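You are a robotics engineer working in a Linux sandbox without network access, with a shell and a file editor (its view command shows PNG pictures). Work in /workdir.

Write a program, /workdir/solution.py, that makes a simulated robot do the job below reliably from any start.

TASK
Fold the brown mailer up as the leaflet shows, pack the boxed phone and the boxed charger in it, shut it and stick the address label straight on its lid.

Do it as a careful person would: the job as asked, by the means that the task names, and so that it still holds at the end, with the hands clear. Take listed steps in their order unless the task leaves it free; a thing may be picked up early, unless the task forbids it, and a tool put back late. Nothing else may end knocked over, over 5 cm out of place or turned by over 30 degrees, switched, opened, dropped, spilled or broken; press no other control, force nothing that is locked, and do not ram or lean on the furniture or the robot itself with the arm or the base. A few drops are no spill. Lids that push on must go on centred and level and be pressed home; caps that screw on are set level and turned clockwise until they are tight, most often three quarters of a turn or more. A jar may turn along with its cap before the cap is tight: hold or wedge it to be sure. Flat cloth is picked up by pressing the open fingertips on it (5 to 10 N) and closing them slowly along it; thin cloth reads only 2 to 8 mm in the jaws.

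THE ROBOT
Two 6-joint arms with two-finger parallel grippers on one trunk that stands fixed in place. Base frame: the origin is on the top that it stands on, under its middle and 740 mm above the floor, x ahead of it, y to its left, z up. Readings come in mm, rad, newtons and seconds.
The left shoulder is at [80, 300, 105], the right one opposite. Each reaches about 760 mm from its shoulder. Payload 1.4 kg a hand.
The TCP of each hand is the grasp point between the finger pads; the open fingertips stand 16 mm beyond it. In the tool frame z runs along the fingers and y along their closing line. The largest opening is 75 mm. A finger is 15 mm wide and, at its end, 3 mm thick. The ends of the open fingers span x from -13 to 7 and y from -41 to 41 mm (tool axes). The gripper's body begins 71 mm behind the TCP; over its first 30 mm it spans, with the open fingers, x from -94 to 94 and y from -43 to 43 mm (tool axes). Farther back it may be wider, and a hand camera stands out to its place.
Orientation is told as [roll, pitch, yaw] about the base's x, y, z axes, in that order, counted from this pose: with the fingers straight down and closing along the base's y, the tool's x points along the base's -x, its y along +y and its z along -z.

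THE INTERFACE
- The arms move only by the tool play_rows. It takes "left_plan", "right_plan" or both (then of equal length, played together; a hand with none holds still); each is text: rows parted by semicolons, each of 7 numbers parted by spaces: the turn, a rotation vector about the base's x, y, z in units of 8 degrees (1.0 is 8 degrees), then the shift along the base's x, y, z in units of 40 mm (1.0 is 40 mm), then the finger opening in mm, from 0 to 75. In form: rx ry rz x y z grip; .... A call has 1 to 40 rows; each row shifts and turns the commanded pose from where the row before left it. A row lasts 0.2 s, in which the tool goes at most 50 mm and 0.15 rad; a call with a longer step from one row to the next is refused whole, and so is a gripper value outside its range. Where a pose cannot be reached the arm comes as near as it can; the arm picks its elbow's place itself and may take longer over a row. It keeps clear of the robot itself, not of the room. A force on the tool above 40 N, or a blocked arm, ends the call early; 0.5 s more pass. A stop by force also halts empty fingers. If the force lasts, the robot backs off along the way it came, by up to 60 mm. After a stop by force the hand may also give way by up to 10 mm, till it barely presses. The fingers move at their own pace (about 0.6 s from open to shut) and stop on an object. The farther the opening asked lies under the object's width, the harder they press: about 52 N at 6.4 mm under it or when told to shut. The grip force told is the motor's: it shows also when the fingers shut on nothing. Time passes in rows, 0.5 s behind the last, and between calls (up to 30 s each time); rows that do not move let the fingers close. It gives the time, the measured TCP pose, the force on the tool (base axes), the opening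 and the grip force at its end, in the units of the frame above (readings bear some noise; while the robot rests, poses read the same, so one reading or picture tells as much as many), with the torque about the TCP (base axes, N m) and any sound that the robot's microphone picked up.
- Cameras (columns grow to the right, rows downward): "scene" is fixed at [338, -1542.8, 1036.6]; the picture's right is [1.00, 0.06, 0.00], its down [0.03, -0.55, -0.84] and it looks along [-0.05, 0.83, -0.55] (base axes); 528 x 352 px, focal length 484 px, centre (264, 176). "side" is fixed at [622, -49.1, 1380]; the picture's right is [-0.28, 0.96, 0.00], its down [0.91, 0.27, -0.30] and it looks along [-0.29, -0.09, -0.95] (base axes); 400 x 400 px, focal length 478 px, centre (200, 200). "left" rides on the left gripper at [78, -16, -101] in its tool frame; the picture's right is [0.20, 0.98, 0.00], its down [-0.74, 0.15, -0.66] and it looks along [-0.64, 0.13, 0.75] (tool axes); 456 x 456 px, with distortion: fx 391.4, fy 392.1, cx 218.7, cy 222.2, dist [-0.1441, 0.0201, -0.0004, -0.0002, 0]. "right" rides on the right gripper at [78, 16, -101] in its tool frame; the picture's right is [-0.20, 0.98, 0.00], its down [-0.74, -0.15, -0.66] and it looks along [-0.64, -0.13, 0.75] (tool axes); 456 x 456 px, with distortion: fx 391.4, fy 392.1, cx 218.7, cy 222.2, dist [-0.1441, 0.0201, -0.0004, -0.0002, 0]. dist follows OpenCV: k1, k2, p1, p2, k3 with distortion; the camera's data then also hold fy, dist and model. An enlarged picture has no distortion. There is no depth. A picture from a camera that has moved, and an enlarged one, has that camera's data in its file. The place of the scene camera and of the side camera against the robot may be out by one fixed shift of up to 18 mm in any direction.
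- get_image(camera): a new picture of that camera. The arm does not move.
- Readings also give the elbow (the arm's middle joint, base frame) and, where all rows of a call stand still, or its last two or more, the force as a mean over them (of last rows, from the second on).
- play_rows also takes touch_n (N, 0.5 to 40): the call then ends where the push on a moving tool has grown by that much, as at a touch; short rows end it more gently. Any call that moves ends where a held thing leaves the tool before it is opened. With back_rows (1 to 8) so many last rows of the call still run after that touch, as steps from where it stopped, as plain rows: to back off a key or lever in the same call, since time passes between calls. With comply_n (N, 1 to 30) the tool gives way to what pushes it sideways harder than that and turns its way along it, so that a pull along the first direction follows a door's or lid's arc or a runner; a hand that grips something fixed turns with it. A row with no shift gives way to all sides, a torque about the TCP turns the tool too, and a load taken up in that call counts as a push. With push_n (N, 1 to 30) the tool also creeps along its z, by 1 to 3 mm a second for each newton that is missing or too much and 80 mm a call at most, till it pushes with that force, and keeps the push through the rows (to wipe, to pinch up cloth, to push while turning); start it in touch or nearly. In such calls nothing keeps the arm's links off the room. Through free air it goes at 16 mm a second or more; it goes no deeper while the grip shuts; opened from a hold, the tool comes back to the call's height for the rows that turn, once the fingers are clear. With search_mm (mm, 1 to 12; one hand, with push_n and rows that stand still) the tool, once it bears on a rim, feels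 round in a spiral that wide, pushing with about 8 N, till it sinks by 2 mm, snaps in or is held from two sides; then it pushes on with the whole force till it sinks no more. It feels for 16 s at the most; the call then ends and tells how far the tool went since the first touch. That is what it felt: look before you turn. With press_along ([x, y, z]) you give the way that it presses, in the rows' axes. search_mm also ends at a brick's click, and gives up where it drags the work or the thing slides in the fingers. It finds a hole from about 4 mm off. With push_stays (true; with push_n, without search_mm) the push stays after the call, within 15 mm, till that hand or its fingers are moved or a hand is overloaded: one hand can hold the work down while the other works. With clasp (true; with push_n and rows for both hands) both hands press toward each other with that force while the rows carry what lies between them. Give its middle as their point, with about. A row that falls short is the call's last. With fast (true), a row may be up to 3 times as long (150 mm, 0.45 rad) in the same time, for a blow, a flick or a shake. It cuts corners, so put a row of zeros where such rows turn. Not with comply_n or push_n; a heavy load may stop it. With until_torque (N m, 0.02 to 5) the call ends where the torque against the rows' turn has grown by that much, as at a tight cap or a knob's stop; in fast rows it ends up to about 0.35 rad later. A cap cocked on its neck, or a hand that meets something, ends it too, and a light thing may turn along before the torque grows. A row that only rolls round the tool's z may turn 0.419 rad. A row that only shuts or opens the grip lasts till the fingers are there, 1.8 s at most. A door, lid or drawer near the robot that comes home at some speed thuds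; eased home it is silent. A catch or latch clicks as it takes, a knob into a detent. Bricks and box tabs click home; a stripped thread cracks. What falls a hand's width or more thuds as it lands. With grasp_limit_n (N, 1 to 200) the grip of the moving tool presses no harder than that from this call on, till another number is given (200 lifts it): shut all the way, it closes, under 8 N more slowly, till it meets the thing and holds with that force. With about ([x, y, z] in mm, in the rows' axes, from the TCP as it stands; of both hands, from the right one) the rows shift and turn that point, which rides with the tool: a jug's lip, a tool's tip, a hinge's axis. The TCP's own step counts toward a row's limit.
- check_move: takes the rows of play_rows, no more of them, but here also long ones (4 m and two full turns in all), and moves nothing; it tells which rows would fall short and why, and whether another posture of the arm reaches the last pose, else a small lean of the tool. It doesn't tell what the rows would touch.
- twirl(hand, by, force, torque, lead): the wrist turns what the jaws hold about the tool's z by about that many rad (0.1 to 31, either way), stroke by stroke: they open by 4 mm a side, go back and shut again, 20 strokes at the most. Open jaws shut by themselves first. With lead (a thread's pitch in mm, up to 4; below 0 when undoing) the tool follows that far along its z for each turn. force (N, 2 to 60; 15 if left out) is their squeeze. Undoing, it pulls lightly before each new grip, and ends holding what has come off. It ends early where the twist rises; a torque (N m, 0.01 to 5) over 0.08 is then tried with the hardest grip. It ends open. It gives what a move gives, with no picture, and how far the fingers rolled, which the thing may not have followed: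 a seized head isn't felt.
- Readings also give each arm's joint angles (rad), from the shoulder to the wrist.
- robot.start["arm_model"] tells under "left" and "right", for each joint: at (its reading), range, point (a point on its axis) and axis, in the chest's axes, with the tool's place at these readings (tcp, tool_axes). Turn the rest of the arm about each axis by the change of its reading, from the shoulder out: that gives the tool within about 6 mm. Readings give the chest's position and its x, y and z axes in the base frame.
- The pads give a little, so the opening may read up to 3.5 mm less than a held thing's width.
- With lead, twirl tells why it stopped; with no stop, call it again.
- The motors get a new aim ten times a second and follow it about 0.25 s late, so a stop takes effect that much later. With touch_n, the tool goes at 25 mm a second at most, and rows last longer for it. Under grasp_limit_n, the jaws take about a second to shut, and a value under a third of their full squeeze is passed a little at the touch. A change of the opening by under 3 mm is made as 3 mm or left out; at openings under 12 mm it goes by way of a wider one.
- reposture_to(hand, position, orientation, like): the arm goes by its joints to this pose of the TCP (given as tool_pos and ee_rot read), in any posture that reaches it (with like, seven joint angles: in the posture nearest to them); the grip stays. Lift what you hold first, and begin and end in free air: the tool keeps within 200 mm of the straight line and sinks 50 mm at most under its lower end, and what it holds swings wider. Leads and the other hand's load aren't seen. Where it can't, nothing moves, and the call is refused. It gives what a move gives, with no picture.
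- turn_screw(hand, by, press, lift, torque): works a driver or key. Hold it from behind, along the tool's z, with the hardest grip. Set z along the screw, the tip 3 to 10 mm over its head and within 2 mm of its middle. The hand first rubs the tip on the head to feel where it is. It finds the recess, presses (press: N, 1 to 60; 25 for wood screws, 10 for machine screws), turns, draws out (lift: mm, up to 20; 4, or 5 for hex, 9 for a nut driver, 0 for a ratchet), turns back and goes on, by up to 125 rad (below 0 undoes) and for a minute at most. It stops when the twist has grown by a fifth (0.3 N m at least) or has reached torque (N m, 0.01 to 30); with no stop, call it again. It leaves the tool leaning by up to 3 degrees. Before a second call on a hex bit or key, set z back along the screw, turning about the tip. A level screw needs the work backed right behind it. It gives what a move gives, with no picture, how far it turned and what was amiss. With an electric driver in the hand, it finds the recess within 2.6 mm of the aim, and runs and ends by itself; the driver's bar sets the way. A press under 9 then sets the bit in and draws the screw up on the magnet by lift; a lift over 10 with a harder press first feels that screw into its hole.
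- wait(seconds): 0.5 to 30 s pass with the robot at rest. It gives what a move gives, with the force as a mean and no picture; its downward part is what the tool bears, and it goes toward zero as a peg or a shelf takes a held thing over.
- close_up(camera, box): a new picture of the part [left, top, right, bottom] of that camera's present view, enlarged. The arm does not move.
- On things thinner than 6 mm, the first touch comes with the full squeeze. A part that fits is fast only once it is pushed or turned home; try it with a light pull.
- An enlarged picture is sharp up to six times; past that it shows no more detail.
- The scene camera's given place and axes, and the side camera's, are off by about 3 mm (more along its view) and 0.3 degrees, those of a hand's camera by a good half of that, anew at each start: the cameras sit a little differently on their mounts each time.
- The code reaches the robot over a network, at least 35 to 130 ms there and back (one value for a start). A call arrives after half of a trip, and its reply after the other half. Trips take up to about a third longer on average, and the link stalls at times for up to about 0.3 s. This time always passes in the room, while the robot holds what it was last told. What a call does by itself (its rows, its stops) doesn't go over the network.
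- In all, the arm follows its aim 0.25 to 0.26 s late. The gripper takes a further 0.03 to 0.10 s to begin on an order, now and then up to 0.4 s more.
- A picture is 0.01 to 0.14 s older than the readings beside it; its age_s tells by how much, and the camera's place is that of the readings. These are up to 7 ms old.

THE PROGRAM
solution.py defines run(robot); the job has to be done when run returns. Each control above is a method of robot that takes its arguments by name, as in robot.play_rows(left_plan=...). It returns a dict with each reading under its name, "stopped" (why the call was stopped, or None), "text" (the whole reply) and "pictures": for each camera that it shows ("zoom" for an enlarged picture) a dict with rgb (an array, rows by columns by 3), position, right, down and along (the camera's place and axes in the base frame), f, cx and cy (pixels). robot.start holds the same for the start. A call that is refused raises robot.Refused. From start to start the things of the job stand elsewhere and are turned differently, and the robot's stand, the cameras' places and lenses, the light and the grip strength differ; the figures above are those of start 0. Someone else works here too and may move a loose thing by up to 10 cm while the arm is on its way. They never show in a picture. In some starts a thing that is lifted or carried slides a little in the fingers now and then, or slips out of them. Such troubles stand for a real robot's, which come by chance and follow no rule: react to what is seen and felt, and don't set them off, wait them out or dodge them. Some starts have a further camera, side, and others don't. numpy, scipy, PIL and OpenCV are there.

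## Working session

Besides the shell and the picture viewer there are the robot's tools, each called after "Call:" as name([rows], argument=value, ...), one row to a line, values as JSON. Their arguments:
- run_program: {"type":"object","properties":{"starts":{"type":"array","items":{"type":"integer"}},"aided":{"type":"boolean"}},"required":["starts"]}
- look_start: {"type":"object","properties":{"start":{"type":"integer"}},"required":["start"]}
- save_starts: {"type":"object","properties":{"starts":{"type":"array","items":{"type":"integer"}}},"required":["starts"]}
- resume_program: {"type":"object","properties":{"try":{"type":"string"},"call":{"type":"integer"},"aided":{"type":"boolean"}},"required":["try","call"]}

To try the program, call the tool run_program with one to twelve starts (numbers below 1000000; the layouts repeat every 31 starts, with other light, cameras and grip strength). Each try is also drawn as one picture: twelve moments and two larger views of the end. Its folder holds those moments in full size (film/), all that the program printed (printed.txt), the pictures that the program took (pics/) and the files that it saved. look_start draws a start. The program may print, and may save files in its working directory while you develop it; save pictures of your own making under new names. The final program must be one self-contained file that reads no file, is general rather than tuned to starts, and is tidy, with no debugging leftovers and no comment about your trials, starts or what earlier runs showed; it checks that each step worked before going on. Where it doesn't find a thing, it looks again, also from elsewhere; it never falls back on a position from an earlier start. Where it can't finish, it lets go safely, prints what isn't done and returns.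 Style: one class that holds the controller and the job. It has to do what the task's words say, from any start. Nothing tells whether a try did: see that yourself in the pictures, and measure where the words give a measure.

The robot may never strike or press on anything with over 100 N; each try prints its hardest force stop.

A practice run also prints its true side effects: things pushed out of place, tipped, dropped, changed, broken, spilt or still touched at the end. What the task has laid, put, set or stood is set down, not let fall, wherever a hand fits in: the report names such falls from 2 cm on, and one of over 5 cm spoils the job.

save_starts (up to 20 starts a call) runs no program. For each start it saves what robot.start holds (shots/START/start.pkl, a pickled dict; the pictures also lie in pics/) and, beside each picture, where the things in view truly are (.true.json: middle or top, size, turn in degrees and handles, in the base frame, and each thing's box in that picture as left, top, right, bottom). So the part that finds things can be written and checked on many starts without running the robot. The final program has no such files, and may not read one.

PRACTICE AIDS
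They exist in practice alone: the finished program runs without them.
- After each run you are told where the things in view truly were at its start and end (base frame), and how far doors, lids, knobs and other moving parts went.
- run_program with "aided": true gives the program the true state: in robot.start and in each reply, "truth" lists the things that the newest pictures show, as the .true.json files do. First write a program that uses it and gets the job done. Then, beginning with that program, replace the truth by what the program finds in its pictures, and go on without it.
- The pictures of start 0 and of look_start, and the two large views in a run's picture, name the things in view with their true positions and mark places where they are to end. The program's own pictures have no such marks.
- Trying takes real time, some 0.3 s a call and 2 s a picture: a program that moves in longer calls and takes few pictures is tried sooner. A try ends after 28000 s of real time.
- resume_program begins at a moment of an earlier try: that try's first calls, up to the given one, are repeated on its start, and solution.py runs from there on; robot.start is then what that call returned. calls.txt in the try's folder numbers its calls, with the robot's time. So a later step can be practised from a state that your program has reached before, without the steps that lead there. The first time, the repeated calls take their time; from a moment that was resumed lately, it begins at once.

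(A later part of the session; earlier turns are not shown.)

```bash
cd /workdir && cat dev/h.py
```

```text
def setup(c,k=13,edge=398):
    if k in OFF: c.joint_offset={'left':np.array(OFF[k][0]),'right':np.array(OFF[k][1])}
    c.anchor(*HANDS); c.sync(); c.edge=edge
    for n,m in(('feeder','label feeder'),('phone','boxed phone'),('charger','boxed charger')):
        if m in c.truth: t=c.truth[m]; c.things[n]=(flat_pose(*t['centre'][:2],t['yaw']),np.array(t['size']))
def up(P,z): return shift(0,0,z)@P
def plan(c,h,stops,opening=0,point=TIP,tag='',skip=(),other=True,**kw):
    "stops: (place in box frame, axes in box frame, give, folds)"
    out=[]; info=[]
    for p,R,give,folds in stops:
        P,t,d=c.reach(h,apply(c.box,p),c.box[:3,:3]@R,give,c.surroundings(folds=folds,skip=skip),point,opening=opening,other=c.balls_now(OTHER[h]) if other else None,**kw)
        out.append(P); info.append(f'{t:.0f}/{d:.1f}')
    c.log('  plan',tag,h[0],' '.join(info)); return out
def hold(c,h,p,R,force=20,grip=50,give=(10,15,30),other=False):
    P,=plan(c,h,[([*p,CARD+4],R,give,{})],grip,tag='hold',also=[(0,0,25)],other=other)
    c.travel(h,up(P,25),grip); c.move(h,P); c.move(h,rest=9,push_n=force,press_along=[0,0,-1],push_stays=True,tag='hold')
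def rise(c,h,z=30,grip=None):
    c.anchor(h); c.nudge(h,[0,0,z],step=12,grip=grip); c.anchor(h)
def away(c,h):
    s=1 if h=='left' else -1
    c.travel(h,tip_pose(tool_axes(180,20),[330,s*330,170]))
def grab_wall(c,h,Y,side,lean=10,depth=28):
    a=c.folds['front']
    P,=plan(c,h,[([66.4+(63-depth)*cos(a),Y,64.5-depth],tool_axes(90*side,lean),(0,20,0),{})],40,tag='grab',skip=['front'],also=[(0,0,45)])
    c.travel(h,up(P,45),40); c.move(h,P,step=10); c.move(h,grip=0,tag='grabbed')
def carry(c,h,boxes,lift=7,side=1,lean=10):
    G=inverse(c.box)@c.aim[h]; W=[]
    for B in boxes: W.append(up(B@G,lift))
    c.move(h,up(c.aim[h],lift),step=5); c.move(h,*W,step=10); c.move(h,boxes[-1]@G,step=4,tag='carried'); c.box=boxes[-1]
def carry2(c,h,goal,Y,side,lean,depth=28):
    a=c.folds['front']; G=tip_pose(tool_axes(90*side,lean),[66.4+(63-depth)*cos(a),Y,64.5-depth])
    c.log('  carry trouble',[round(c.trouble(h,between(c.box,goal,t)@G,c.surroundings(between(c.box,goal,t),skip=['front']),0,c.balls_now(OTHER[h]))) for t in(0,.5,1)])
    P=c.box@G; c.travel(h,up(P,45),40); c.move(h,P,step=10); c.move(h,grip=0)
    c.move(h,up(P,7),step=5); c.move(h,*[up(between(c.box,goal,t)@G,7) for t in(.25,.5,.75,1)],step=10); c.move(h,goal@G,step=4); c.box=goal
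    c.move(h,grip=30); rise(c,h,50)
def side_axes(s,phi,lean): return rotation([-s*phi,0,0])@tool_axes(0,lean)
def ear(c,h,s,f,last=145,phi=40,lean=20,show=True):
    n=('front ear' if f>0 else 'back ear',s); g=(10,15,20)
    at=lambda e,r=42,hh=38,off=4:apply(panel_pose(n,{**c.folds,n:e}),[f*(66.4+hh),s*(104.8+r),-off])
    R=side_axes(s,phi,lean)
    W=plan(c,h,[(at(0,60,70,30),R,g,{}),(at(0,off=28),R,g,{})]+[(at(e),R,g,{n:e}) for e in np.linspace(0,last,7)]+[(at(last-70,50,75),R,g,{n:85})],skip=[n],tag=short(n))
    c.travel(h,W[0],0); c.move(h,*W[1:9],step=8,tag='ear'); c.strain(h,W[8],most=15,within=2); c.state('ear',[h]); c.see('ear',rad=170,show=show)
    c.move(h,W[7],W[6],W[9],step=10); c.see('ear off',rad=170,show=False); c.sync()
def ear(c,h,s,f,last=150,lean=20,show=True,secs=0):
    n=('front ear' if f>0 else 'back ear',s); g=(10,15,20)
    at=lambda e,r=50,hh=16,off=4:apply(panel_pose(n,{**c.folds,n:e}),[f*(66.4+hh),s*(104.8+r),-off])
    R=lambda e:side_axes(s,np.interp(e,[60,130],[52,25]),lean)
    W=plan(c,h,[(at(min(0,c.folds[n]),60,60,30),R(0),g,{}),(at(min(0,c.folds[n]),off=25),R(0),g,{})]+[(at(e,hh=np.interp(e,[60,130],[16,24])),R(e),g,{n:e}) for e in np.linspace(0,last,7)]+[(at(last-70,50,75),R(130),g,{n:85})],skip=[n],tag=short(n))
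    c.travel(h,W[0],0); c.move(h,*W[1:9],step=8,tag='ear'); c.strain(h,W[8],most=15,within=2); c.state('ear',[h]); c.see('ear',rad=170,show=show)
    if secs: c.take(c.robot.wait(seconds=secs))
    c.move(h,W[7],W[6],W[9],step=10); c.see('ear off',rad=170,show=False); c.sync()
def things(c):
    for n,m in(('feeder','label feeder'),('phone','boxed phone'),('charger','boxed charger'),('label','address label')):
        if m in c.truth: t=c.truth[m]; c.things[n]=(flat_pose(*t['centre'][:2],t['yaw']),np.array([*t['size'][:2],78 if n=='label' else t['size'][2]]))

def local(c,h): return apply(inverse(c.box),c.tip(h))
def crease(c,h,f,Y,goal=153,secs=10):
    n='front' if f>0 else 'back'; g=(10,10,10); H=lambda r:tool_axes(90,0,-f*r)
    arc=lambda a,r:vec(f*(66.4+r*cos(a)),Y,r*sin(a))
    W=plan(c,h,[([f*125,Y,30],H(56),g,{})]+[(arc(a,44)-[f*8*sin(a),0,0],H(56),g,{}) for a in(65,85,100,115)]+[(arc(a,48)+3*vec(f*sin(a),0,-cos(a))-[f*10,0,0],H(45),g,{}) for a in(130,140)],skip=[n,'lid','flap',('wing',1),('wing',-1),(n+' ear',1),(n+' ear',-1)])
    c.travel(h,W[0],0); c.move(h,*W[1:],step=10,tag='in')
    for k in range(10):
        p=local(c,h); a=np.degrees(np.arctan2(p[2]-1.5,f*p[0]-66.4))
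        if a>goal or norm(c.force(h))>28: break
        c.nudge(h,c.box[:3,:3]@vec(-f*0.6,0,-0.8)*np.clip(1.3*(goal+1-a),2,8),step=4)
    c.state(f'polar {a:.0f}',[h]); c.take(c.robot.wait(seconds=secs)); c.see('held',show=False)
    c.move(h,*W[:0:-1],W[0],step=10); c.see('off',show=False)
def stand_lid(c,h,s,bend=22):
    g=(10,10,15); R=side_axes(s,78,-5); sk=['lid','back',('wing',s),('back ear',s),'flap']
    at=lambda b,l,off:apply(panel_pose('lid',{'back':b,'lid':l}),[-129.3-45,s*72,-off])
    b,l=c.folds['back'],c.folds['lid']
    W=plan(c,h,[(at(b,l,30)+[0,s*110,0],R,g,{}),(at(b,l,25),R,g,{}),(at(90,l,7),R,g,{'back':90}),(at(90,0,7),R,g,{'back':90,'lid':0}),(at(90,bend,7),R,g,{'back':90,'lid':bend})],skip=sk,tag='lid')
    c.travel(h,W[0],0); c.move(h,*W[1:],step=8); c.strain(h,W[-1],most=15,within=2); c.state('lid',[h]); c.see('lid',rad=200)
    c.move(h,W[3],W[2],W[0],step=10); c.see('lid off',show=False); c.sync()
def nudge_front(c,h,s):
    g=(10,15,20); R=side_axes(s,30,25)
    W=plan(c,h,[([105,s*75,75],R,g,{}),([100,s*75,45],R,g,{}),([66,s*75,45],R,g,{})],skip=['front',('front ear',s)],tag='nudge')
    c.travel(h,W[0],0); c.move(h,*W[1:],step=8,tag='nudge'); c.see('nudge',show=False); c.move(h,W[1],W[0],step=10); c.see('nudge off',show=False); c.sync()
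def side(c,h,s,X=-20,X2=None,lean=22,u=112):
    g=(0,12,0); sk=[(n,s) for n in('outer','rim','inner','front ear','back ear')]; X2=X if X2 is None else X2
    R=lambda phi:side_axes(s,phi,lean)
    arc=lambda a,r=103:[X+(X2-X)*min(1,a/50),s*(108.2+r*cos(a)-14*sin(a)*(a<60)),1.5+r*sin(a)]
    W=plan(c,h,[([X,s*265,25],R(54),g,{}),([X,s*260,-12],R(54),g,{}),([X,s*212,-12],R(54),g,{})]+[(arc(a),R(54),g,{}) for a in(10,30,50,70,88)],skip=sk,tag='side')
    c.travel(h,W[0],0); c.move(h,*W[1:],step=8,tag='raised'); c.see('raised',rad=170)
    if c.truth[('left' if s<0 else 'right')+' outer wall']['now']<40: return
    for U,L in(((84,94),(124,54)),((72,78),(u+3,44)),((69,62),(u,40)),((73,48),(u,35)),((82,37),(u,31)),((92,31),(u-1,30))):
        d=np.subtract(L,U); w=norm(d); phi=np.degrees(np.arctan2(-d[1],d[0]))
        P,=plan(c,h,[([X2,s*L[0],L[1]],R(phi),g,{})],w,point=(-3,-s*w/2,16),skip=sk,tag=f'phi {phi:.0f} w {w:.0f}')
        lag=apply(c.aim[h],TIP)-c.tip(h)
        if not c.move(h,shift(0.7*lag)@P,grip=[w],step=5): c.move(h,P,grip=[w],step=5)
        c.strain(h,P,most=18,within=2,tries=2); c.state('roll',[h]); c.see(f'roll{U[1]}',rad=150,show=U[1]<40)
    P,=plan(c,h,[([X2,s*105,30],R(0),g,{})],10,skip=sk)
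    c.mark('rolled')
    if not c.move(h,P,grip=0,step=5,rest=3,tag='squeeze'): c.move(h,P,grip=0,step=5,rest=3,tag='squeeze')
    c.see('squeeze',rad=150)
    c.move(h,grip=30); rise(c,h,60); c.see('off',rad=170)

def flatten(c,h,f,goal=158,secs=10,tag=''):
    "press a leaning wall down"
    for k in range(12):
        F=c.box[:3,:3].T@c.force(h); p=local(c,h)+0.3*F; a=np.degrees(np.arctan2(p[2]-1.5,f*p[0]-66.4))-3
        if a>goal or norm(F)>30: break
        c.nudge(h,c.box[:3,:3]@vec(-f*0.3,0,-0.95)*np.clip(1.1*(goal+1-a),2,7),step=4)
    c.state(f'{tag} est {a:.0f}',[h]); c.take(c.robot.wait(seconds=secs)); c.see('held',show=False)
def ear(c,h,s,f,last=150,lean=20,show=False,secs=10):
    n=('front ear' if f>0 else 'back ear',s); g=(10,15,20); w={n[0].split()[0]:90}; e0=min(0,c.folds[n])
    at=lambda e,r=50,hh=16,off=4:apply(panel_pose(n,{**w,n:e}),[f*(66.4+hh),s*(104.8+r),-off])
    R=lambda e:side_axes(s,np.interp(e,[60,130],[52,25]),lean)
    W=plan(c,h,[(at(e0,60,70,32),R(0),g,{}),(at(e0,off=28),R(0),g,{})]+[(at(e,hh=np.interp(e,[60,130],[16,24])),R(e),g,{n:e}) for e in np.linspace(e0,last,8)]+[(at(last-70,50,75),R(130),g,{n:85})],skip=[n],tag=short(n))
    c.travel(h,W[0],0); c.move(h,*W[1:10],step=8); c.strain(h,W[9],most=15,within=2); c.state('ear',[h]); c.see('ear',rad=170,show=show)
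    if secs: c.take(c.robot.wait(seconds=secs))
    c.move(h,W[8],W[7],W[10],step=10); c.see('ear off',rad=170,show=False); c.sync()

def overfold(c,h,f,Y,R,goal=160,secs=10):
    n='front' if f>0 else 'back'; g=(10,12,12); a0=c.folds[n]
    arc=lambda a,r,off=0:vec(f*(66.4+r*cos(a)+off*sin(a)),Y,1.5+r*sin(a)-off*cos(a))
    W=plan(c,h,[(arc(a0,50,35)+[0,0,10],R(a0),g,{})]+[(arc(a,48,-4),R(a),g,{}) for a in np.linspace(a0,140,6)],skip=[n,'lid','flap',('wing',1),('wing',-1),(n+' ear',1),(n+' ear',-1)],tag='over')
    c.travel(h,W[0],0); c.move(h,*W[1:],step=10)
    for k in range(12):
        F=c.box[:3,:3].T@c.force(h); p=local(c,h)+0.3*F; u=vec(f*p[0]-66.4,p[2]-1.5); a=bearing(u)
        if a>goal or norm(F)>28: break
        d=arc(min(goal+2,a+9),48)-p; d[1]=0
        c.nudge(h,c.box[:3,:3]@(d*1.3),step=4)
    c.state(f'est {a:.0f} k {k}',[h]); c.take(c.robot.wait(seconds=secs)); c.see('held',c=(0,0,60))
    c.move(h,*W[::-1],step=10); c.see('off',show=False); c.sync()

def bear(c,h,f,goal,secs=10,r=50):
    arc=lambda a:vec(f*(66.4+r*cos(a)),0,1.5+r*sin(a))
    for k in range(12):
        F=c.box[:3,:3].T@c.force(h); p=local(c,h)+0.3*F; u=vec(f*p[0]-66.4,p[2]-1.5); a=bearing(u)
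        if a>goal-1 or norm(F)>28: break
        d=arc(min(goal+1,a+8))-p; d[1]=0
        c.nudge(h,c.box[:3,:3]@(d*1.3),step=4)
    c.state(f'est {a:.0f} k {k}'); c.take(c.robot.wait(seconds=secs)); c.see('held',c=(0,0,60),show=False)
def overfold(c,h,f,Y,R,goal=160,secs=10):
    n='front' if f>0 else 'back'; g=(10,12,12); a0=c.folds[n]
    arc=lambda a,r,off=0:vec(f*(66.4+r*cos(a)+off*sin(a)),Y,1.5+r*sin(a)-off*cos(a))
    W=plan(c,h,[(arc(a0,50,35)+[0,0,10],R(a0),g,{})]+[(arc(a,50,-2),R(a),g,{}) for a in np.linspace(a0,135,6)],skip=[n,'lid','flap',('wing',1),('wing',-1),(n+' ear',1),(n+' ear',-1)],tag='over')
    c.travel(h,W[0],0); c.move(h,*W[1:],step=10); bear(c,h,f,goal,secs)
    c.move(h,*W[::-1],step=10); c.see('off',show=False); c.sync()

def keep_on(c,h,*path,**k):
    for _ in range(3):
        if c.move(h,*path,**k): return True
        if 'left the tool' not in c.reading['text']: return False
        path=path[-1:]
def side(c,h,s,X=-15,X2=15,lean=25,u=112):
    g=(0,12,0); sk=[(n,s) for n in('outer','rim','inner','front ear','back ear')]
    R=lambda phi:side_axes(s,phi,lean)
    arc=lambda a,r=103:[X+(X2-X)*min(1,a/50),s*(108.2+r*cos(a)-14*sin(a)*(a<60)),1.5+r*sin(a)]
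    W=plan(c,h,[([X,s*265,25],R(54),g,{}),([X,s*260,-12],R(54),g,{}),([X,s*212,-12],R(54),g,{})]+[(arc(a),R(54),g,{}) for a in(10,30,50,70,88)],skip=sk,tag='side')
    c.travel(h,W[0],0); c.move(h,*W[1:],step=8,tag='raised'); c.see('raised',rad=170,show=False)
    for U,L in(((84,94),(124,54)),((72,78),(u+3,44)),((69,62),(u,40)),((71,44),(u,33)),((78,27),(u,22)),((84,15),(u,14))):
        d=np.subtract(L,U); w=norm(d); phi=np.degrees(np.arctan2(-d[1],d[0]))
        P,t,_=c.reach(h,apply(c.box,[X2,s*L[0],L[1]]),c.box[:3,:3]@R(phi),g,c.surroundings(skip=sk),(-3,-s*w/2,16),opening=w,margin=0)
        keep_on(c,h,shift(0.7*(apply(c.aim[h],TIP)-c.tip(h)))@P,grip=[w],step=5)
        c.strain(h,P,most=15,within=3,tries=1); c.state('roll',[h]); c.see(f'roll{U[1]}',rad=150,show=False)
    at=lambda z:c.reach(h,apply(c.box,[X2,s*105.5,z]),c.box[:3,:3]@R(0),g,c.surroundings(skip=sk),opening=9,margin=0)[0]
    keep_on(c,h,at(16),grip=0,rest=4,step=4,grasp_limit_n=12,tag='squeeze'); c.see('squeeze',rad=150,show=False)
    keep_on(c,h,at(28),step=3,rest=3,tag='up'); c.see('up',rad=150,show=False)
    keep_on(c,h,at(28),rest=2,grasp_limit_n=4); keep_on(c,h,at(14),step=2,tag='down'); c.see('down',rad=150,show=False)
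    c.move(h,grip=30,grasp_limit_n=200); rise(c,h,75); c.see('off',rad=170); c.sync()

def side(c,h,s,X=-15,X2=15,lean=25,u=112):
    g=(0,12,0); sk=[(n,s) for n in('outer','rim','inner','front ear','back ear')]
    R=lambda phi:side_axes(s,phi,lean)
    arc=lambda a,r=103:[X+(X2-X)*min(1,a/50),s*(108.2+r*cos(a)-14*sin(a)*(a<60)),1.5+r*sin(a)]
    W=plan(c,h,[([X,s*265,25],R(54),g,{}),([X,s*260,-12],R(54),g,{}),([X,s*212,-12],R(54),g,{})]+[(arc(a),R(54),g,{}) for a in(10,30,50,70,88)],skip=sk,tag='side')
    c.travel(h,W[0],0); c.move(h,*W[1:],step=8,tag='raised'); c.see('raised',rad=170,show=False)
    for U,L in(((84,94),(124,54)),((72,78),(u+3,44)),((69,62),(u,40)),((71,44),(u,33)),((78,27),(u,22)),((84,15),(u,14))):
        d=np.subtract(L,U); w=norm(d); phi=np.degrees(np.arctan2(-d[1],d[0]))
        P,t,_=c.reach(h,apply(c.box,[X2,s*L[0],L[1]]),c.box[:3,:3]@R(phi),g,c.surroundings(skip=sk),(-3,-s*w/2,16),opening=w,margin=0)
        keep_on(c,h,shift(0.7*(apply(c.aim[h],TIP)-c.tip(h)))@P,grip=[w],step=5)
        c.strain(h,P,most=15,within=3,tries=1); c.state('roll',[h])
    at=lambda y,z:c.reach(h,apply(c.box,[X2,s*y,z]),c.box[:3,:3]@R(0),g,c.surroundings(skip=sk),opening=9,margin=0)[0]
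    keep_on(c,h,at(103,21),grip=[17],rest=2,step=3,tag='squeeze'); c.see('squeeze',rad=150,show=False)
    keep_on(c,h,at(105.5,29),grip=[8],step=3,rest=2,tag='up'); c.see('up',rad=150,show=False)
    keep_on(c,h,at(105.5,29),grip=16,rest=2); keep_on(c,h,at(105.5,38),step=4); keep_on(c,h,at(105.5,38),grip=0,rest=3,grasp_limit_n=4,tag='light'); keep_on(c,h,at(105.5,24),step=2,tag='down'); c.see('down',rad=150,show=False)
    c.move(h,grip=30,grasp_limit_n=200); rise(c,h,75); c.see('off',rad=170); c.sync()

def edge_axes(s,t,cam=-1):
    z=vec(cos(t),-s*sin(t),0); x=cam*vec(-sin(t),-s*cos(t),0)
    return np.c_[x,np.cross(z,x),z]
def fold_stop(c,n,folds,p,R,give):
    M=panel_pose(n,{**c.folds,**folds}); return (apply(M,p),M[:3,:3]@R,give,folds)
def flap(c,h,s,last=122,t=55,secs=10):
    l=c.folds['lid']; R=edge_axes(s,t); p=vec(-273,s*45,1.5); g=(0,0,0); sk=['flap','lid']; f0=c.folds['flap']
    st=[fold_stop(c,'flap',{'flap':f0},p-70*R[:,2],R,(0,15,0))]+[fold_stop(c,'flap',{'flap':f,'lid':l-12*f/last},p,R,(0,5,0)) for f in np.linspace(f0,last,8)]
    st+=[fold_stop(c,'flap',{'flap':70,'lid':l-6},p-d*R[:,2],R,(10,15,10) if d else g) for d in(0,62)]
    W=plan(c,h,st,20,skip=sk,tag='flap')
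    c.travel(h,W[0],36); c.move(h,W[1],step=10,tag='at'); c.move(h,grip=0); c.move(h,*W[2:9],step=8,tag='bent'); c.see('flap',c=(-60,0,130),rad=200)
    c.take(c.robot.wait(seconds=secs)); c.move(h,W[7],W[6],W[9],step=10); c.move(h,grip=30); c.move(h,W[10],step=10); c.see('flap off',c=(-60,0,130),rad=200,show=False); c.sync()
< truncated lines 193-212 >
    R=edge_axes(s,80); at=lambda Y,w:fold_stop(c,'lid',{},[-195,s*Y,w/2-5],R,g)
    W=plan(c,h,[at(160,46),at(96.4-deep,46),at(96.4-deep,nip),at(96.4-deep,75),at(150,75)],46,skip=sk,tag='nip')
    c.travel(h,W[0],46); c.move(h,W[1],step=8,tag='in')
    keep_on(c,h,W[2],grip=[nip],step=3,rest=2,tag='nip'); c.see('nip',c=(-60,0,130),rad=200,show=False)
    if secs2: c.take(c.robot.wait(seconds=secs2))
    c.move(h,W[3],grip=[75],step=5); c.see('open',c=(-60,0,130),rad=200,show=False); c.move(h,W[4],step=10); c.see('nip off',c=(-60,0,130),rad=200); c.sync()
def wing(c,h,s,last=98,t=85,secs=0,deep=36,nip=12,secs2=3):
    n=('wing',s); R=edge_axes(s,t); p=vec(-188,s*116,1.5); g=(0,6,0); sk=[n,'lid']; w0=c.folds.get(n,0)
    Y=rotation([s*12,0,0])
    st=[fold_stop(c,n,{n:w0},p-50*R[:,2]+[0,0,6],Y@R,(8,10,0))]+[fold_stop(c,n,{n:w0},p,Y@R,g)]+[fold_stop(c,n,{n:w},p,R,g) for w in np.linspace(w0,last,7)[1:]]
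    st+=[fold_stop(c,n,{n:55},p-d*R[:,2],R,g) for d in(0,50)]
    W=plan(c,h,st,20,skip=sk,tag='wing')
    c.travel(h,W[0],40); c.move(h,W[1],step=10,tag='at'); c.move(h,grip=3); c.move(h,*W[2:8],step=8,tag='bent'); c.see('wing',c=(-60,0,130),rad=200)
    if secs: c.take(c.robot.wait(seconds=secs))
    c.move(h,W[6],W[5],W[8],step=10); c.move(h,grip=30); c.move(h,W[9],step=10); c.see('wing off',c=(-60,0,130),rad=200,show=False); c.sync()
    R=edge_axes(s,80); at=lambda y,w,k=1:fold_stop(c,'lid',{},[-195,s*y,w/2-6],rotation([s*12*k,0,0])@R,(6,8,0))
    W=plan(c,h,[at(150,33),at(96.4-deep,33,.5),at(96.4-deep,nip,0),at(96.4-deep,75,.5),at(120,75),at(150,75,1.5)],46,skip=sk,tag='nip')
    c.travel(h,W[0],33); c.move(h,W[1],step=8,tag='in'); c.see('in',c=(-60,0,130),rad=200,show=False)
    keep_on(c,h,W[2],grip=[nip],step=3,rest=2,tag='nip'); c.see('nip',c=(-60,0,130),rad=200,show=False)
    if secs2: c.take(c.robot.wait(seconds=secs2))
    c.move(h,W[3],grip=[75],step=5); c.see('open',c=(-60,0,130),rad=200,show=False); c.move(h,*W[4:],step=10); c.see('nip off',c=(-60,0,130),rad=200); c.sync()
    away(c,h)

def pack(c,name,z0,h='right',cam=90):
    frame,size=c.things[name]; y=yaw_of(frame)+(90 if size[1]>size[0] else 0); sh=c.arms[h]['point'][0]
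    y=y+180*(cos(y-bearing(frame[:3,3]-sh))>0); w=min(size[:2]); zt=max(4,size[2]-15)
    P=tip_pose(tool_axes(y,0),frame[:3,3]+[12*cos(y),12*sin(y),zt])
    A,t,d=c.reach(h,apply(P,TIP)+[0,0,40],P[:3,:3],(10,15,0),c.surroundings(),opening=75); c.log(name,size,y,'pick',t,d,c.solve(h,P)[1])
    c.travel(h,A,75); c.move(h,up(P,20),P,step=8); c.anchor(h); c.strain(h,P,most=8,within=1.5,tries=1,); c.move(h,grip=w-4,rest=2,tag='grip')
    F0=c.force(h); c.move(h,A,step=8,tag='lift'); c.log('weight',c.force(h)-F0); del c.things[name]
    W=plan(c,h,[([12,20*sin(cam),z0+zt+z],tool_axes(cam,0),g,{}) for z,g in((95,(12,15,0)),(45,(5,8,0)),(3,(0,0,0)))],w)
    A2,t,d=c.reach(h,apply(A,TIP)+[0,0,70],P[:3,:3],(10,20,0),c.surroundings(),opening=75); c.move(h,A2)
    c.travel(h,W[0]); c.move(h,*W[1:],step=8,tag='down'); c.move(h,rest=3,push_n=3,tag='set'); c.move(h,grip=min(75,w+12)); c.anchor(h); c.move(h,W[1],W[0],step=12); c.see(name,show=False)
    c.log(np.array(apply(inverse(c.box),c.truth['boxed '+name]['centre'])),c.truth['boxed '+name]['yaw']-yaw_of(c.box))
def funnel(c,lam,f,a,b,t=0,s=1,Y=0):
    "lid finger at a from the crease, flap finger at b"
    C=vec(-66.4+129.7*cos(lam),64.5+129.7*sin(lam)); n=lambda q:vec(cos(q),sin(q))
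    U=C-a*n(lam)+1.5*n(lam+90); L=C+b*n(lam-f)+1.5*n(lam-f+90)
    return U,L
def jaws(U,L,Y,s,t):
    d=np.subtract(L,U); w=norm(d); m=(np.add(U,L))/2
    return ([m[0],Y,m[1]],rotation([0,-bearing(d),0])@tool_axes(90*s,t)),w

def shut(c,h,s,t=20,Y=0,stop=True):
    sk=['lid','flap',('wing',1),('wing',-1)]; o=OTHER[h]; l0=90-c.folds['lid']; n=lambda q:vec(cos(q),sin(q)); g=(4,20,4)
    C=lambda lam:vec(-66.4,64.5)+129.7*n(lam)
    def straddle(U,lam,q=0): return (*jaws(U,U+75*n(q),Y,s,t)[0],g,{'lid':90-lam})
    st=[straddle(C(l0)+[-14,50],l0),straddle(C(l0)+[-14,-20],l0)]+[straddle(C(a)+[-4,-22],a) for a in np.linspace(l0,80,3)]+[straddle(funnel(c,a,70,25,0)[0],a,q) for a,q in((65,0),(52,3),(42,6))]
    W=plan(c,h,st,75,skip=sk,tag='pull')
    c.travel(h,W[0],75); c.move(h,*W[1:5],step=8,tag='80'); c.see('80',c=(0,0,80),rad=170,show=False); c.move(h,*W[5:],step=8,tag='42'); c.see('42',c=(0,0,80),rad=170); c.sync()
    if stop:
        R=rotation([0,-24,0])@side_axes(-s,0,0)@np.eye(3); R=rotation([0,-24,0])@tool_axes(-90*s,45)
        W=plan(c,o,[([-100,Y,50],R,(8,12,8),{}),([-70,Y,38],R,(8,12,8),{})],skip=['back'],tag='stop')
        c.travel(o,W[0],0); c.move(o,W[1],step=5,tag='stop'); c.see('stop',c=(0,0,80),rad=170,show=False); c.sync()
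    for lam,f,a,b in((40,72,25,42),(34,90,30,42),(28,112,35,42),(19,112,35,32)):
        (p,R),w=jaws(*funnel(c,lam,f,a,b),Y,s,t); P,=plan(c,h,[(p,R,g,{'lid':90-lam,'flap':f})],w,skip=sk)
        keep_on(c,h,P,grip=[w],step=4); c.strain(h,P,most=12,within=2,tries=1); c.state(f'{lam} {f}',[h]); c.see(f'f{lam}',c=(0,0,80),rad=150,show=lam<30)
    U=funnel(c,17,0,35,0)[0]; U2=vec(32,66); U3=vec(32,58)
    W=plan(c,h,[(*jaws(U,U+42*n(-10),Y,s,t)[0],g,{}),(*jaws(U,U+75*n(0),Y,s,t)[0],g,{}),(*jaws(U2,U2+75*n(0),Y,s,t)[0],g,{})],60,skip=sk+['front'])
    keep_on(c,h,W[0],step=4); keep_on(c,h,W[1],grip=[75],step=4); keep_on(c,h,W[2],step=4,tag='home'); c.see('home',c=(0,0,80),rad=150,show=False)
    c.move(h,rest=6,push_n=10,press_along=[0,0,-1],tag='press'); c.see('pressed',c=(0,0,80),rad=150,show=False); c.take(c.robot.wait(seconds=10))
    rise(c,h,70); c.see('free',c=(0,0,80),rad=150,show=False)
    if stop: c.anchor(o); c.nudge(o,c.box[:3,:3]@vec(-30,0,40))
    away(c,h); away(c,o); c.see('shut',c=(0,0,60),rad=150); c.see('shut','scene',c=(0,0,60),rad=150); c.sync()

def why(c,h,P,blocks,opening):
    q,room=c.solve(h,P); b=c.balls(h,P,q,opening); g=gaps(b,blocks); i=4+g[4:].argmin()
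    k=int(np.argmin([gaps(b[i:i+1],(blocks[0][k:k+1],blocks[1][k:k+1]))[0] for k in range(len(blocks[0]))]))
    o=c.balls_now(OTHER[h]); ap=(np.linalg.norm(b[:,None,:3]-o[:,:3],axis=2)-b[:,3:]-o[:,3])
    return f'room {room:.0f} q{np.degrees(q).round()} ball {i} at {apply(inverse(c.box),b[i,:3])} gap {g[i]:.0f} block at {apply(inverse(c.box),blocks[0][k][:3,3])} apart {ap.min():.0f}'
def plan(c,h,stops,opening=0,point=TIP,tag='',skip=(),other=True,**kw):
    out=[]; info=[]
    for p,R,give,folds in stops:
        B=c.surroundings(folds=folds,skip=skip)
        P,t,d=c.reach(h,apply(c.box,p),c.box[:3,:3]@R,give,B,point,opening=opening,other=c.balls_now(OTHER[h]) if other else None,**kw)
        out.append(P); info.append(f'{t:.0f}/{d:.1f}')
        if t>5: c.log('    why',tag,len(out)-1,why(c,h,P,B,opening))
    c.log('  plan',tag,h[0],' '.join(info)); return out
def shut(c,h,s,t=20,Y=0,a=32,b=38,F=116):
    sk=['lid','flap',('wing',1),('wing',-1)]; n=lambda q:vec(cos(q),sin(q)); l0=90-c.folds['lid']; g=(0,12,0)
    def at(lam,off=4,a=a):
        p=vec(-66.4,64.5)+(129.7-a)*n(lam)+off*n(lam+90)
        return ([p[0],Y,p[1]],rotation([0,np.interp(lam,[38,111],[-38,-48]),0])@tool_axes(90*s,t),(6,15,10) if lam>45 else g,{'lid':90-lam})
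    W=plan(c,h,[at(l0,25,-30),at(l0,18)]+[at(l,np.interp(l,[38,80],[1.5,4])) for l in np.linspace(l0,38,6)],0,skip=['lid'],tag='pull')
    c.travel(h,W[0],0); c.move(h,*W[1:],step=8,tag='38'); c.see('38',c=(0,0,80),rad=150,show=False)
    def go(U,L,tag,show=False,fix=True):
        (p,R),w=jaws(U,L,Y,s,t); P,=plan(c,h,[(p,R,g,{})],w,skip=sk+['front'])
        keep_on(c,h,P,grip=[w],step=4)
        c.state(tag,[h]); c.see(tag,c=(0,0,80),rad=150,show=show)
    U,L=funnel(c,38,c.folds['flap'],a,b); w=norm(L-U)
    go(U,U+w*n(38),'open'); go(U,U+w*n(15),'rock'); go(U,L,'touch',True)
    for lam,f in((35,92),(30,F),(24,F)): go(*funnel(c,lam,f,a,b),f'f{lam}',lam==24)
    U,L=funnel(c,20,F,a,b); go(U,L,'f20'); w=norm(L-U)
    go(U,U+w*n(25),'let'); U=funnel(c,10,F,a,b)[0]; go(U,U+w*n(15),'10'); U=funnel(c,0,F,a,b)[0]; go(U,U+w*n(8),'0')
    c.move(h,rest=6,push_n=10,press_along=[0,0,-1],tag='press'); c.see('pressed',c=(0,0,80),rad=150,show=False); c.take(c.robot.wait(seconds=10))
    rise(c,h,70); c.see('free',c=(0,0,80),rad=150,show=False)
    away(c,h); c.see('shut',c=(0,0,60),rad=150); c.see('shut','scene',c=(0,0,60),rad=130); c.sync()

def lid_down(c,h,s,t=20,Y=0,last=10,secs=6):
    n=lambda q:vec(cos(q),sin(q)); l0=90-c.folds['lid']
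    def at(lam,off=4,a=32):
        p=vec(-66.4,64.5)+(129.7-a)*n(lam)+off*n(lam+90)
        return ([p[0],Y,p[1]],rotation([0,np.interp(lam,[10,111],[-15,-48]),0])@tool_axes(90*s,t),(6,15,10),{'lid':90-lam})
    W=plan(c,h,[at(l0,25,-30),at(l0,18)]+[at(l,np.interp(l,[38,80],[1.5,4])) for l in np.linspace(l0,last,8)]+[at(50,25)],0,skip=['lid'],tag='pull')
    c.travel(h,W[0],0); c.move(h,*W[1:-1],step=8,tag='down'); c.see('down',c=(0,0,80),rad=150,show=False); c.take(c.robot.wait(seconds=secs))
    c.move(h,W[-3],W[-4],W[-1],step=8); c.see('rest',c=(0,0,80),rad=150,show=False); c.sync()
def shut(c,h,s,t=20,Y=0,a=32,b=36,F=116):
    sk=['lid','flap',('wing',1),('wing',-1)]; n=lambda q:vec(cos(q),sin(q)); l0=90-c.folds['lid']; g=(0,12,0); f0=c.folds['flap']
    def P(U,L):
        (p,R),w=jaws(U,L,Y,s,t); return plan(c,h,[(p,R,g,{})],w,skip=sk+['front'])[0],w
    def go(U,L,tag,show=False,step=3):
        M,w=P(U,L); keep_on(c,h,M,grip=[w],step=step)
        c.state(tag,[h]); c.see(tag,c=(0,0,80),rad=150,show=show)
    U,L=funnel(c,l0,f0,a,b); d=bearing(L-U)+8; U=U+20*n(l0+90)
    M,w=P(U,U+72*n(d)); c.travel(h,M,72)
    l1=l0-6; U,L=funnel(c,l1,f0,a,b); go(U,U+72*n(d-6),'on',step=5)
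    U,L=funnel(c,36,f0,a,b); go(U,L,'touch',True)
    for lam,f in((35,92),(32,F),(24,F),(19,F)): go(*funnel(c,lam,f,a,b),f'f{lam}',lam==19)
    U,L=funnel(c,17,F,a,b); w=norm(L-U)
    go(U,U+w*n(-15),'let'); U=funnel(c,10,F,a,b)[0]; go(U,U+w*n(10),'10'); U=funnel(c,0,F,a,b)[0]; go(U,U+w*n(10),'0')
    c.move(h,rest=6,push_n=8,press_along=[0,0,-1],tag='press'); c.see('pressed',c=(0,0,80),rad=150,show=False); c.take(c.robot.wait(seconds=10))
    rise(c,h,70); c.see('free',c=(0,0,80),rad=150,show=False)
    away(c,h); c.see('shut',c=(0,0,60),rad=150); c.see('shut','scene',c=(0,0,60),rad=130); c.sync()
def shut(c,h,s,t=20,Y=0,a=32,b=36,F=116):
    sk=['lid','flap',('wing',1),('wing',-1)]; n=lambda q:vec(cos(q),sin(q)); l0=90-c.folds['lid']; g=(0,12,0); f0=c.folds['flap']
    def P(U,L):
        (p,R),w=jaws(U,L,Y,s,t); return plan(c,h,[(p,R,g,{})],w,skip=sk+['front'])[0],w
    def go(U,L,tag,show=False,step=3,keep=0.8):
        M,w=P(U,L); keep_on(c,h,shift(keep*(apply(c.aim[h],TIP)-c.tip(h)))@M,grip=[w],step=step); c.strain(h,M,most=25,within=2,tries=2)
        c.state(tag,[h]); c.see(tag,c=(0,0,80),rad=150,show=show); c.box=c.true_box()
    U,L=funnel(c,l0,f0,a,b); d=bearing(L-U)-12; U=U+25*n(l0+90)
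    M,w=P(U,U+75*n(d)); c.travel(h,M,75)
    U,L=funnel(c,38,f0,a,b); go(U,L,'touch',True)
    for lam,f in((37,92),(34,F),(26,F),(19,F)): go(*funnel(c,lam,f,a,b),f'f{lam}',lam==19)
    U,L=funnel(c,17,F,a,b); w=norm(L-U)
    go(U,U+w*n(-15),'let',keep=0); U=funnel(c,10,F,a,b)[0]; go(U,U+w*n(5),'10'); U=funnel(c,1,F,a,b)[0]; go(U,U+w*n(5),'0')
    c.move(h,rest=6,push_n=8,press_along=[0,0,-1],tag='press'); c.see('pressed',c=(0,0,80),rad=150,show=False)
    rise(c,h,30); c.see('free',c=(0,0,80),rad=150,show=False)
    away(c,h); c.see('shut',c=(0,0,60),rad=150); c.see('shut','scene',c=(0,0,60),rad=130); c.sync()

def label_axes(s,tilt,dev=0):
    "label frame: x toward the overhang; the tool points to s*y and down, its camera toward -x"
    z=vec(0,s*cos(tilt),-sin(tilt)); x=vec(-1,0,0)
    return rotation([0,0,-s*dev])@np.c_[x,np.cross(z,x),z]
def take_label(c,hands=HANDS):
    t=c.truth['address label']; L=flat_pose(*t['centre'][:2],t['yaw']-90)@shift(0,0,75); best=[]
    c.things.pop('label',None)
    for h in hands:
        for s in(1,-1):
            for tilt in(25,30,35,40,45):
                for dev in(-10,0,10,20,30):
                    P=L@tip_pose(label_axes(s,tilt,dev),[36,-s*16,-2],(0,0,16))
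                    tr=c.trouble(h,P,c.surroundings(),26,c.balls_now(OTHER[h]),margin=3)
                    best.append((tr+(tilt/20)**2+(dev/20)**2,tr,h,s,tilt,dev,P))
    best.sort(key=lambda b:b[0]); [c.log('  opt',*b[:6]) for b in best[:4]]
    _,_,h,s,tilt,dev,P=best[0]
    A=shift(L[:3,:3]@vec(25,-s*25,5))@P
    c.travel(h,A,30); c.move(h,P,step=6); c.strain(h,P,most=8,within=1,tries=2); c.state('at',[h]); c.pic(h,'at'); c.zoom('side',L[:3,3],110,'at')
    c.move(h,grip=0,rest=2,tag='pinch'); c.pic(h,'pinch')
    for k,d in enumerate(([5,0,12],[0,0,15],[10,0,20],[20,0,40])):
        keep_on(c,h,shift(L[:3,:3]@vec(*d))@c.aim[h],step=4); c.state('peel',[h]); c.pic(h,f'peel{k}'); c.log(c.truth['address label'])
    c.zoom('side',c.tip(h),110,'off'); c.zoom('scene',c.tip(h),110,'off'); c.log(c.truth['address label'],c.truth['label feeder'])
    c.held=(h,s,tilt,dev)
def lay_label(c):
    h,s,tilt,dev=c.held; o=OTHER[h]
    def lab(tag,show=True):
        c.see(tag,c=(0,10,66),rad=110,show=show); t=c.truth['address label']; c.log('   label',apply(inverse(c.true_box()),t['centre']),round(wrap(t['yaw']-90-yaw_of(c.true_box()),180),1),t['tilt'],t['foot_top_z'])
    P,t,d=c.reach(h,c.tip(h)+[-20,-60,20],c.tool(h)[:3,:3],(25,25,25),c.surroundings()); c.anchor(h); c.move(h,P,step=8)
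    best=[]
    for tl in(25,30,35,40,45,50):
      for yaw in(0,180):
        G=c.box@flat_pose(0,20,yaw)@shift(0,0,66)
        P=G@tip_pose(label_axes(s,tl,dev),[36,-s*16,6],(0,0,16))
        best.append((sum(c.trouble(h,up(P,z),c.surroundings(),0,None,margin=3) for z in(0,30))+(tl/20)**2,tl,yaw,P,G))
    best.sort(key=lambda b:b[0]); c.log(best[0][:3],best[1][:3]); _,tl,yaw,P,G=best[0]
    A,t,d=c.reach(h,apply(P,TIP)+[0,0,75],P[:3,:3],(15,15,15),c.surroundings())
    c.things['safe']=(c.box,vec(140,220,110)); c.travel(h,A); del c.things['safe']; lab('over'); c.pic(h,'over')
    z=46*sin(tl)
    c.move(h,up(P,z+8),step=6); c.strain(h,up(P,z+8),most=8,within=1); lab('near',False)
    c.move(h,shift(apply(c.aim[h],TIP)-c.tip(h))@up(P,z-8),step=4); lab('touch',False)
    c.move(h,shift(apply(c.aim[h],TIP)-c.tip(h))@shift(G[:3,:3]@vec(0,-s*46*(1-cos(tl))*0.7,0))@P,step=4,tag='down'); lab('down'); c.pic(h,'down')
    Q=plan(c,o,[(apply(inverse(c.box)@G,[-18,s*8,zz]),tool_axes(90 if o=='right' else -40,30),(25,25,60),{}) for zz in(35,4)],skip=['lid'],tag='press')
    c.travel(o,Q[0],0); c.move(o,Q[1],step=6); c.move(o,rest=6,push_n=5,press_along=[0,0,-1],push_stays=True,tag='press'); lab('pressed'); c.mark('pressed')
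    c.move(h,up(c.aim[h],5),grip=[12],rest=2,step=3); lab('open'); c.pic(h,'open')
    for k in range(3):
        keep_on(c,h,shift(G[:3,:3]@vec(8,-s*10,2))@c.aim[h],step=3); c.state('out',[h]); lab('out'); 
    c.pic(h,'out'); rise(c,h,20); away(c,h); rise(c,o,30); lab('free'); away(c,o); c.see('end','scene',c=(0,10,66),rad=100)
```

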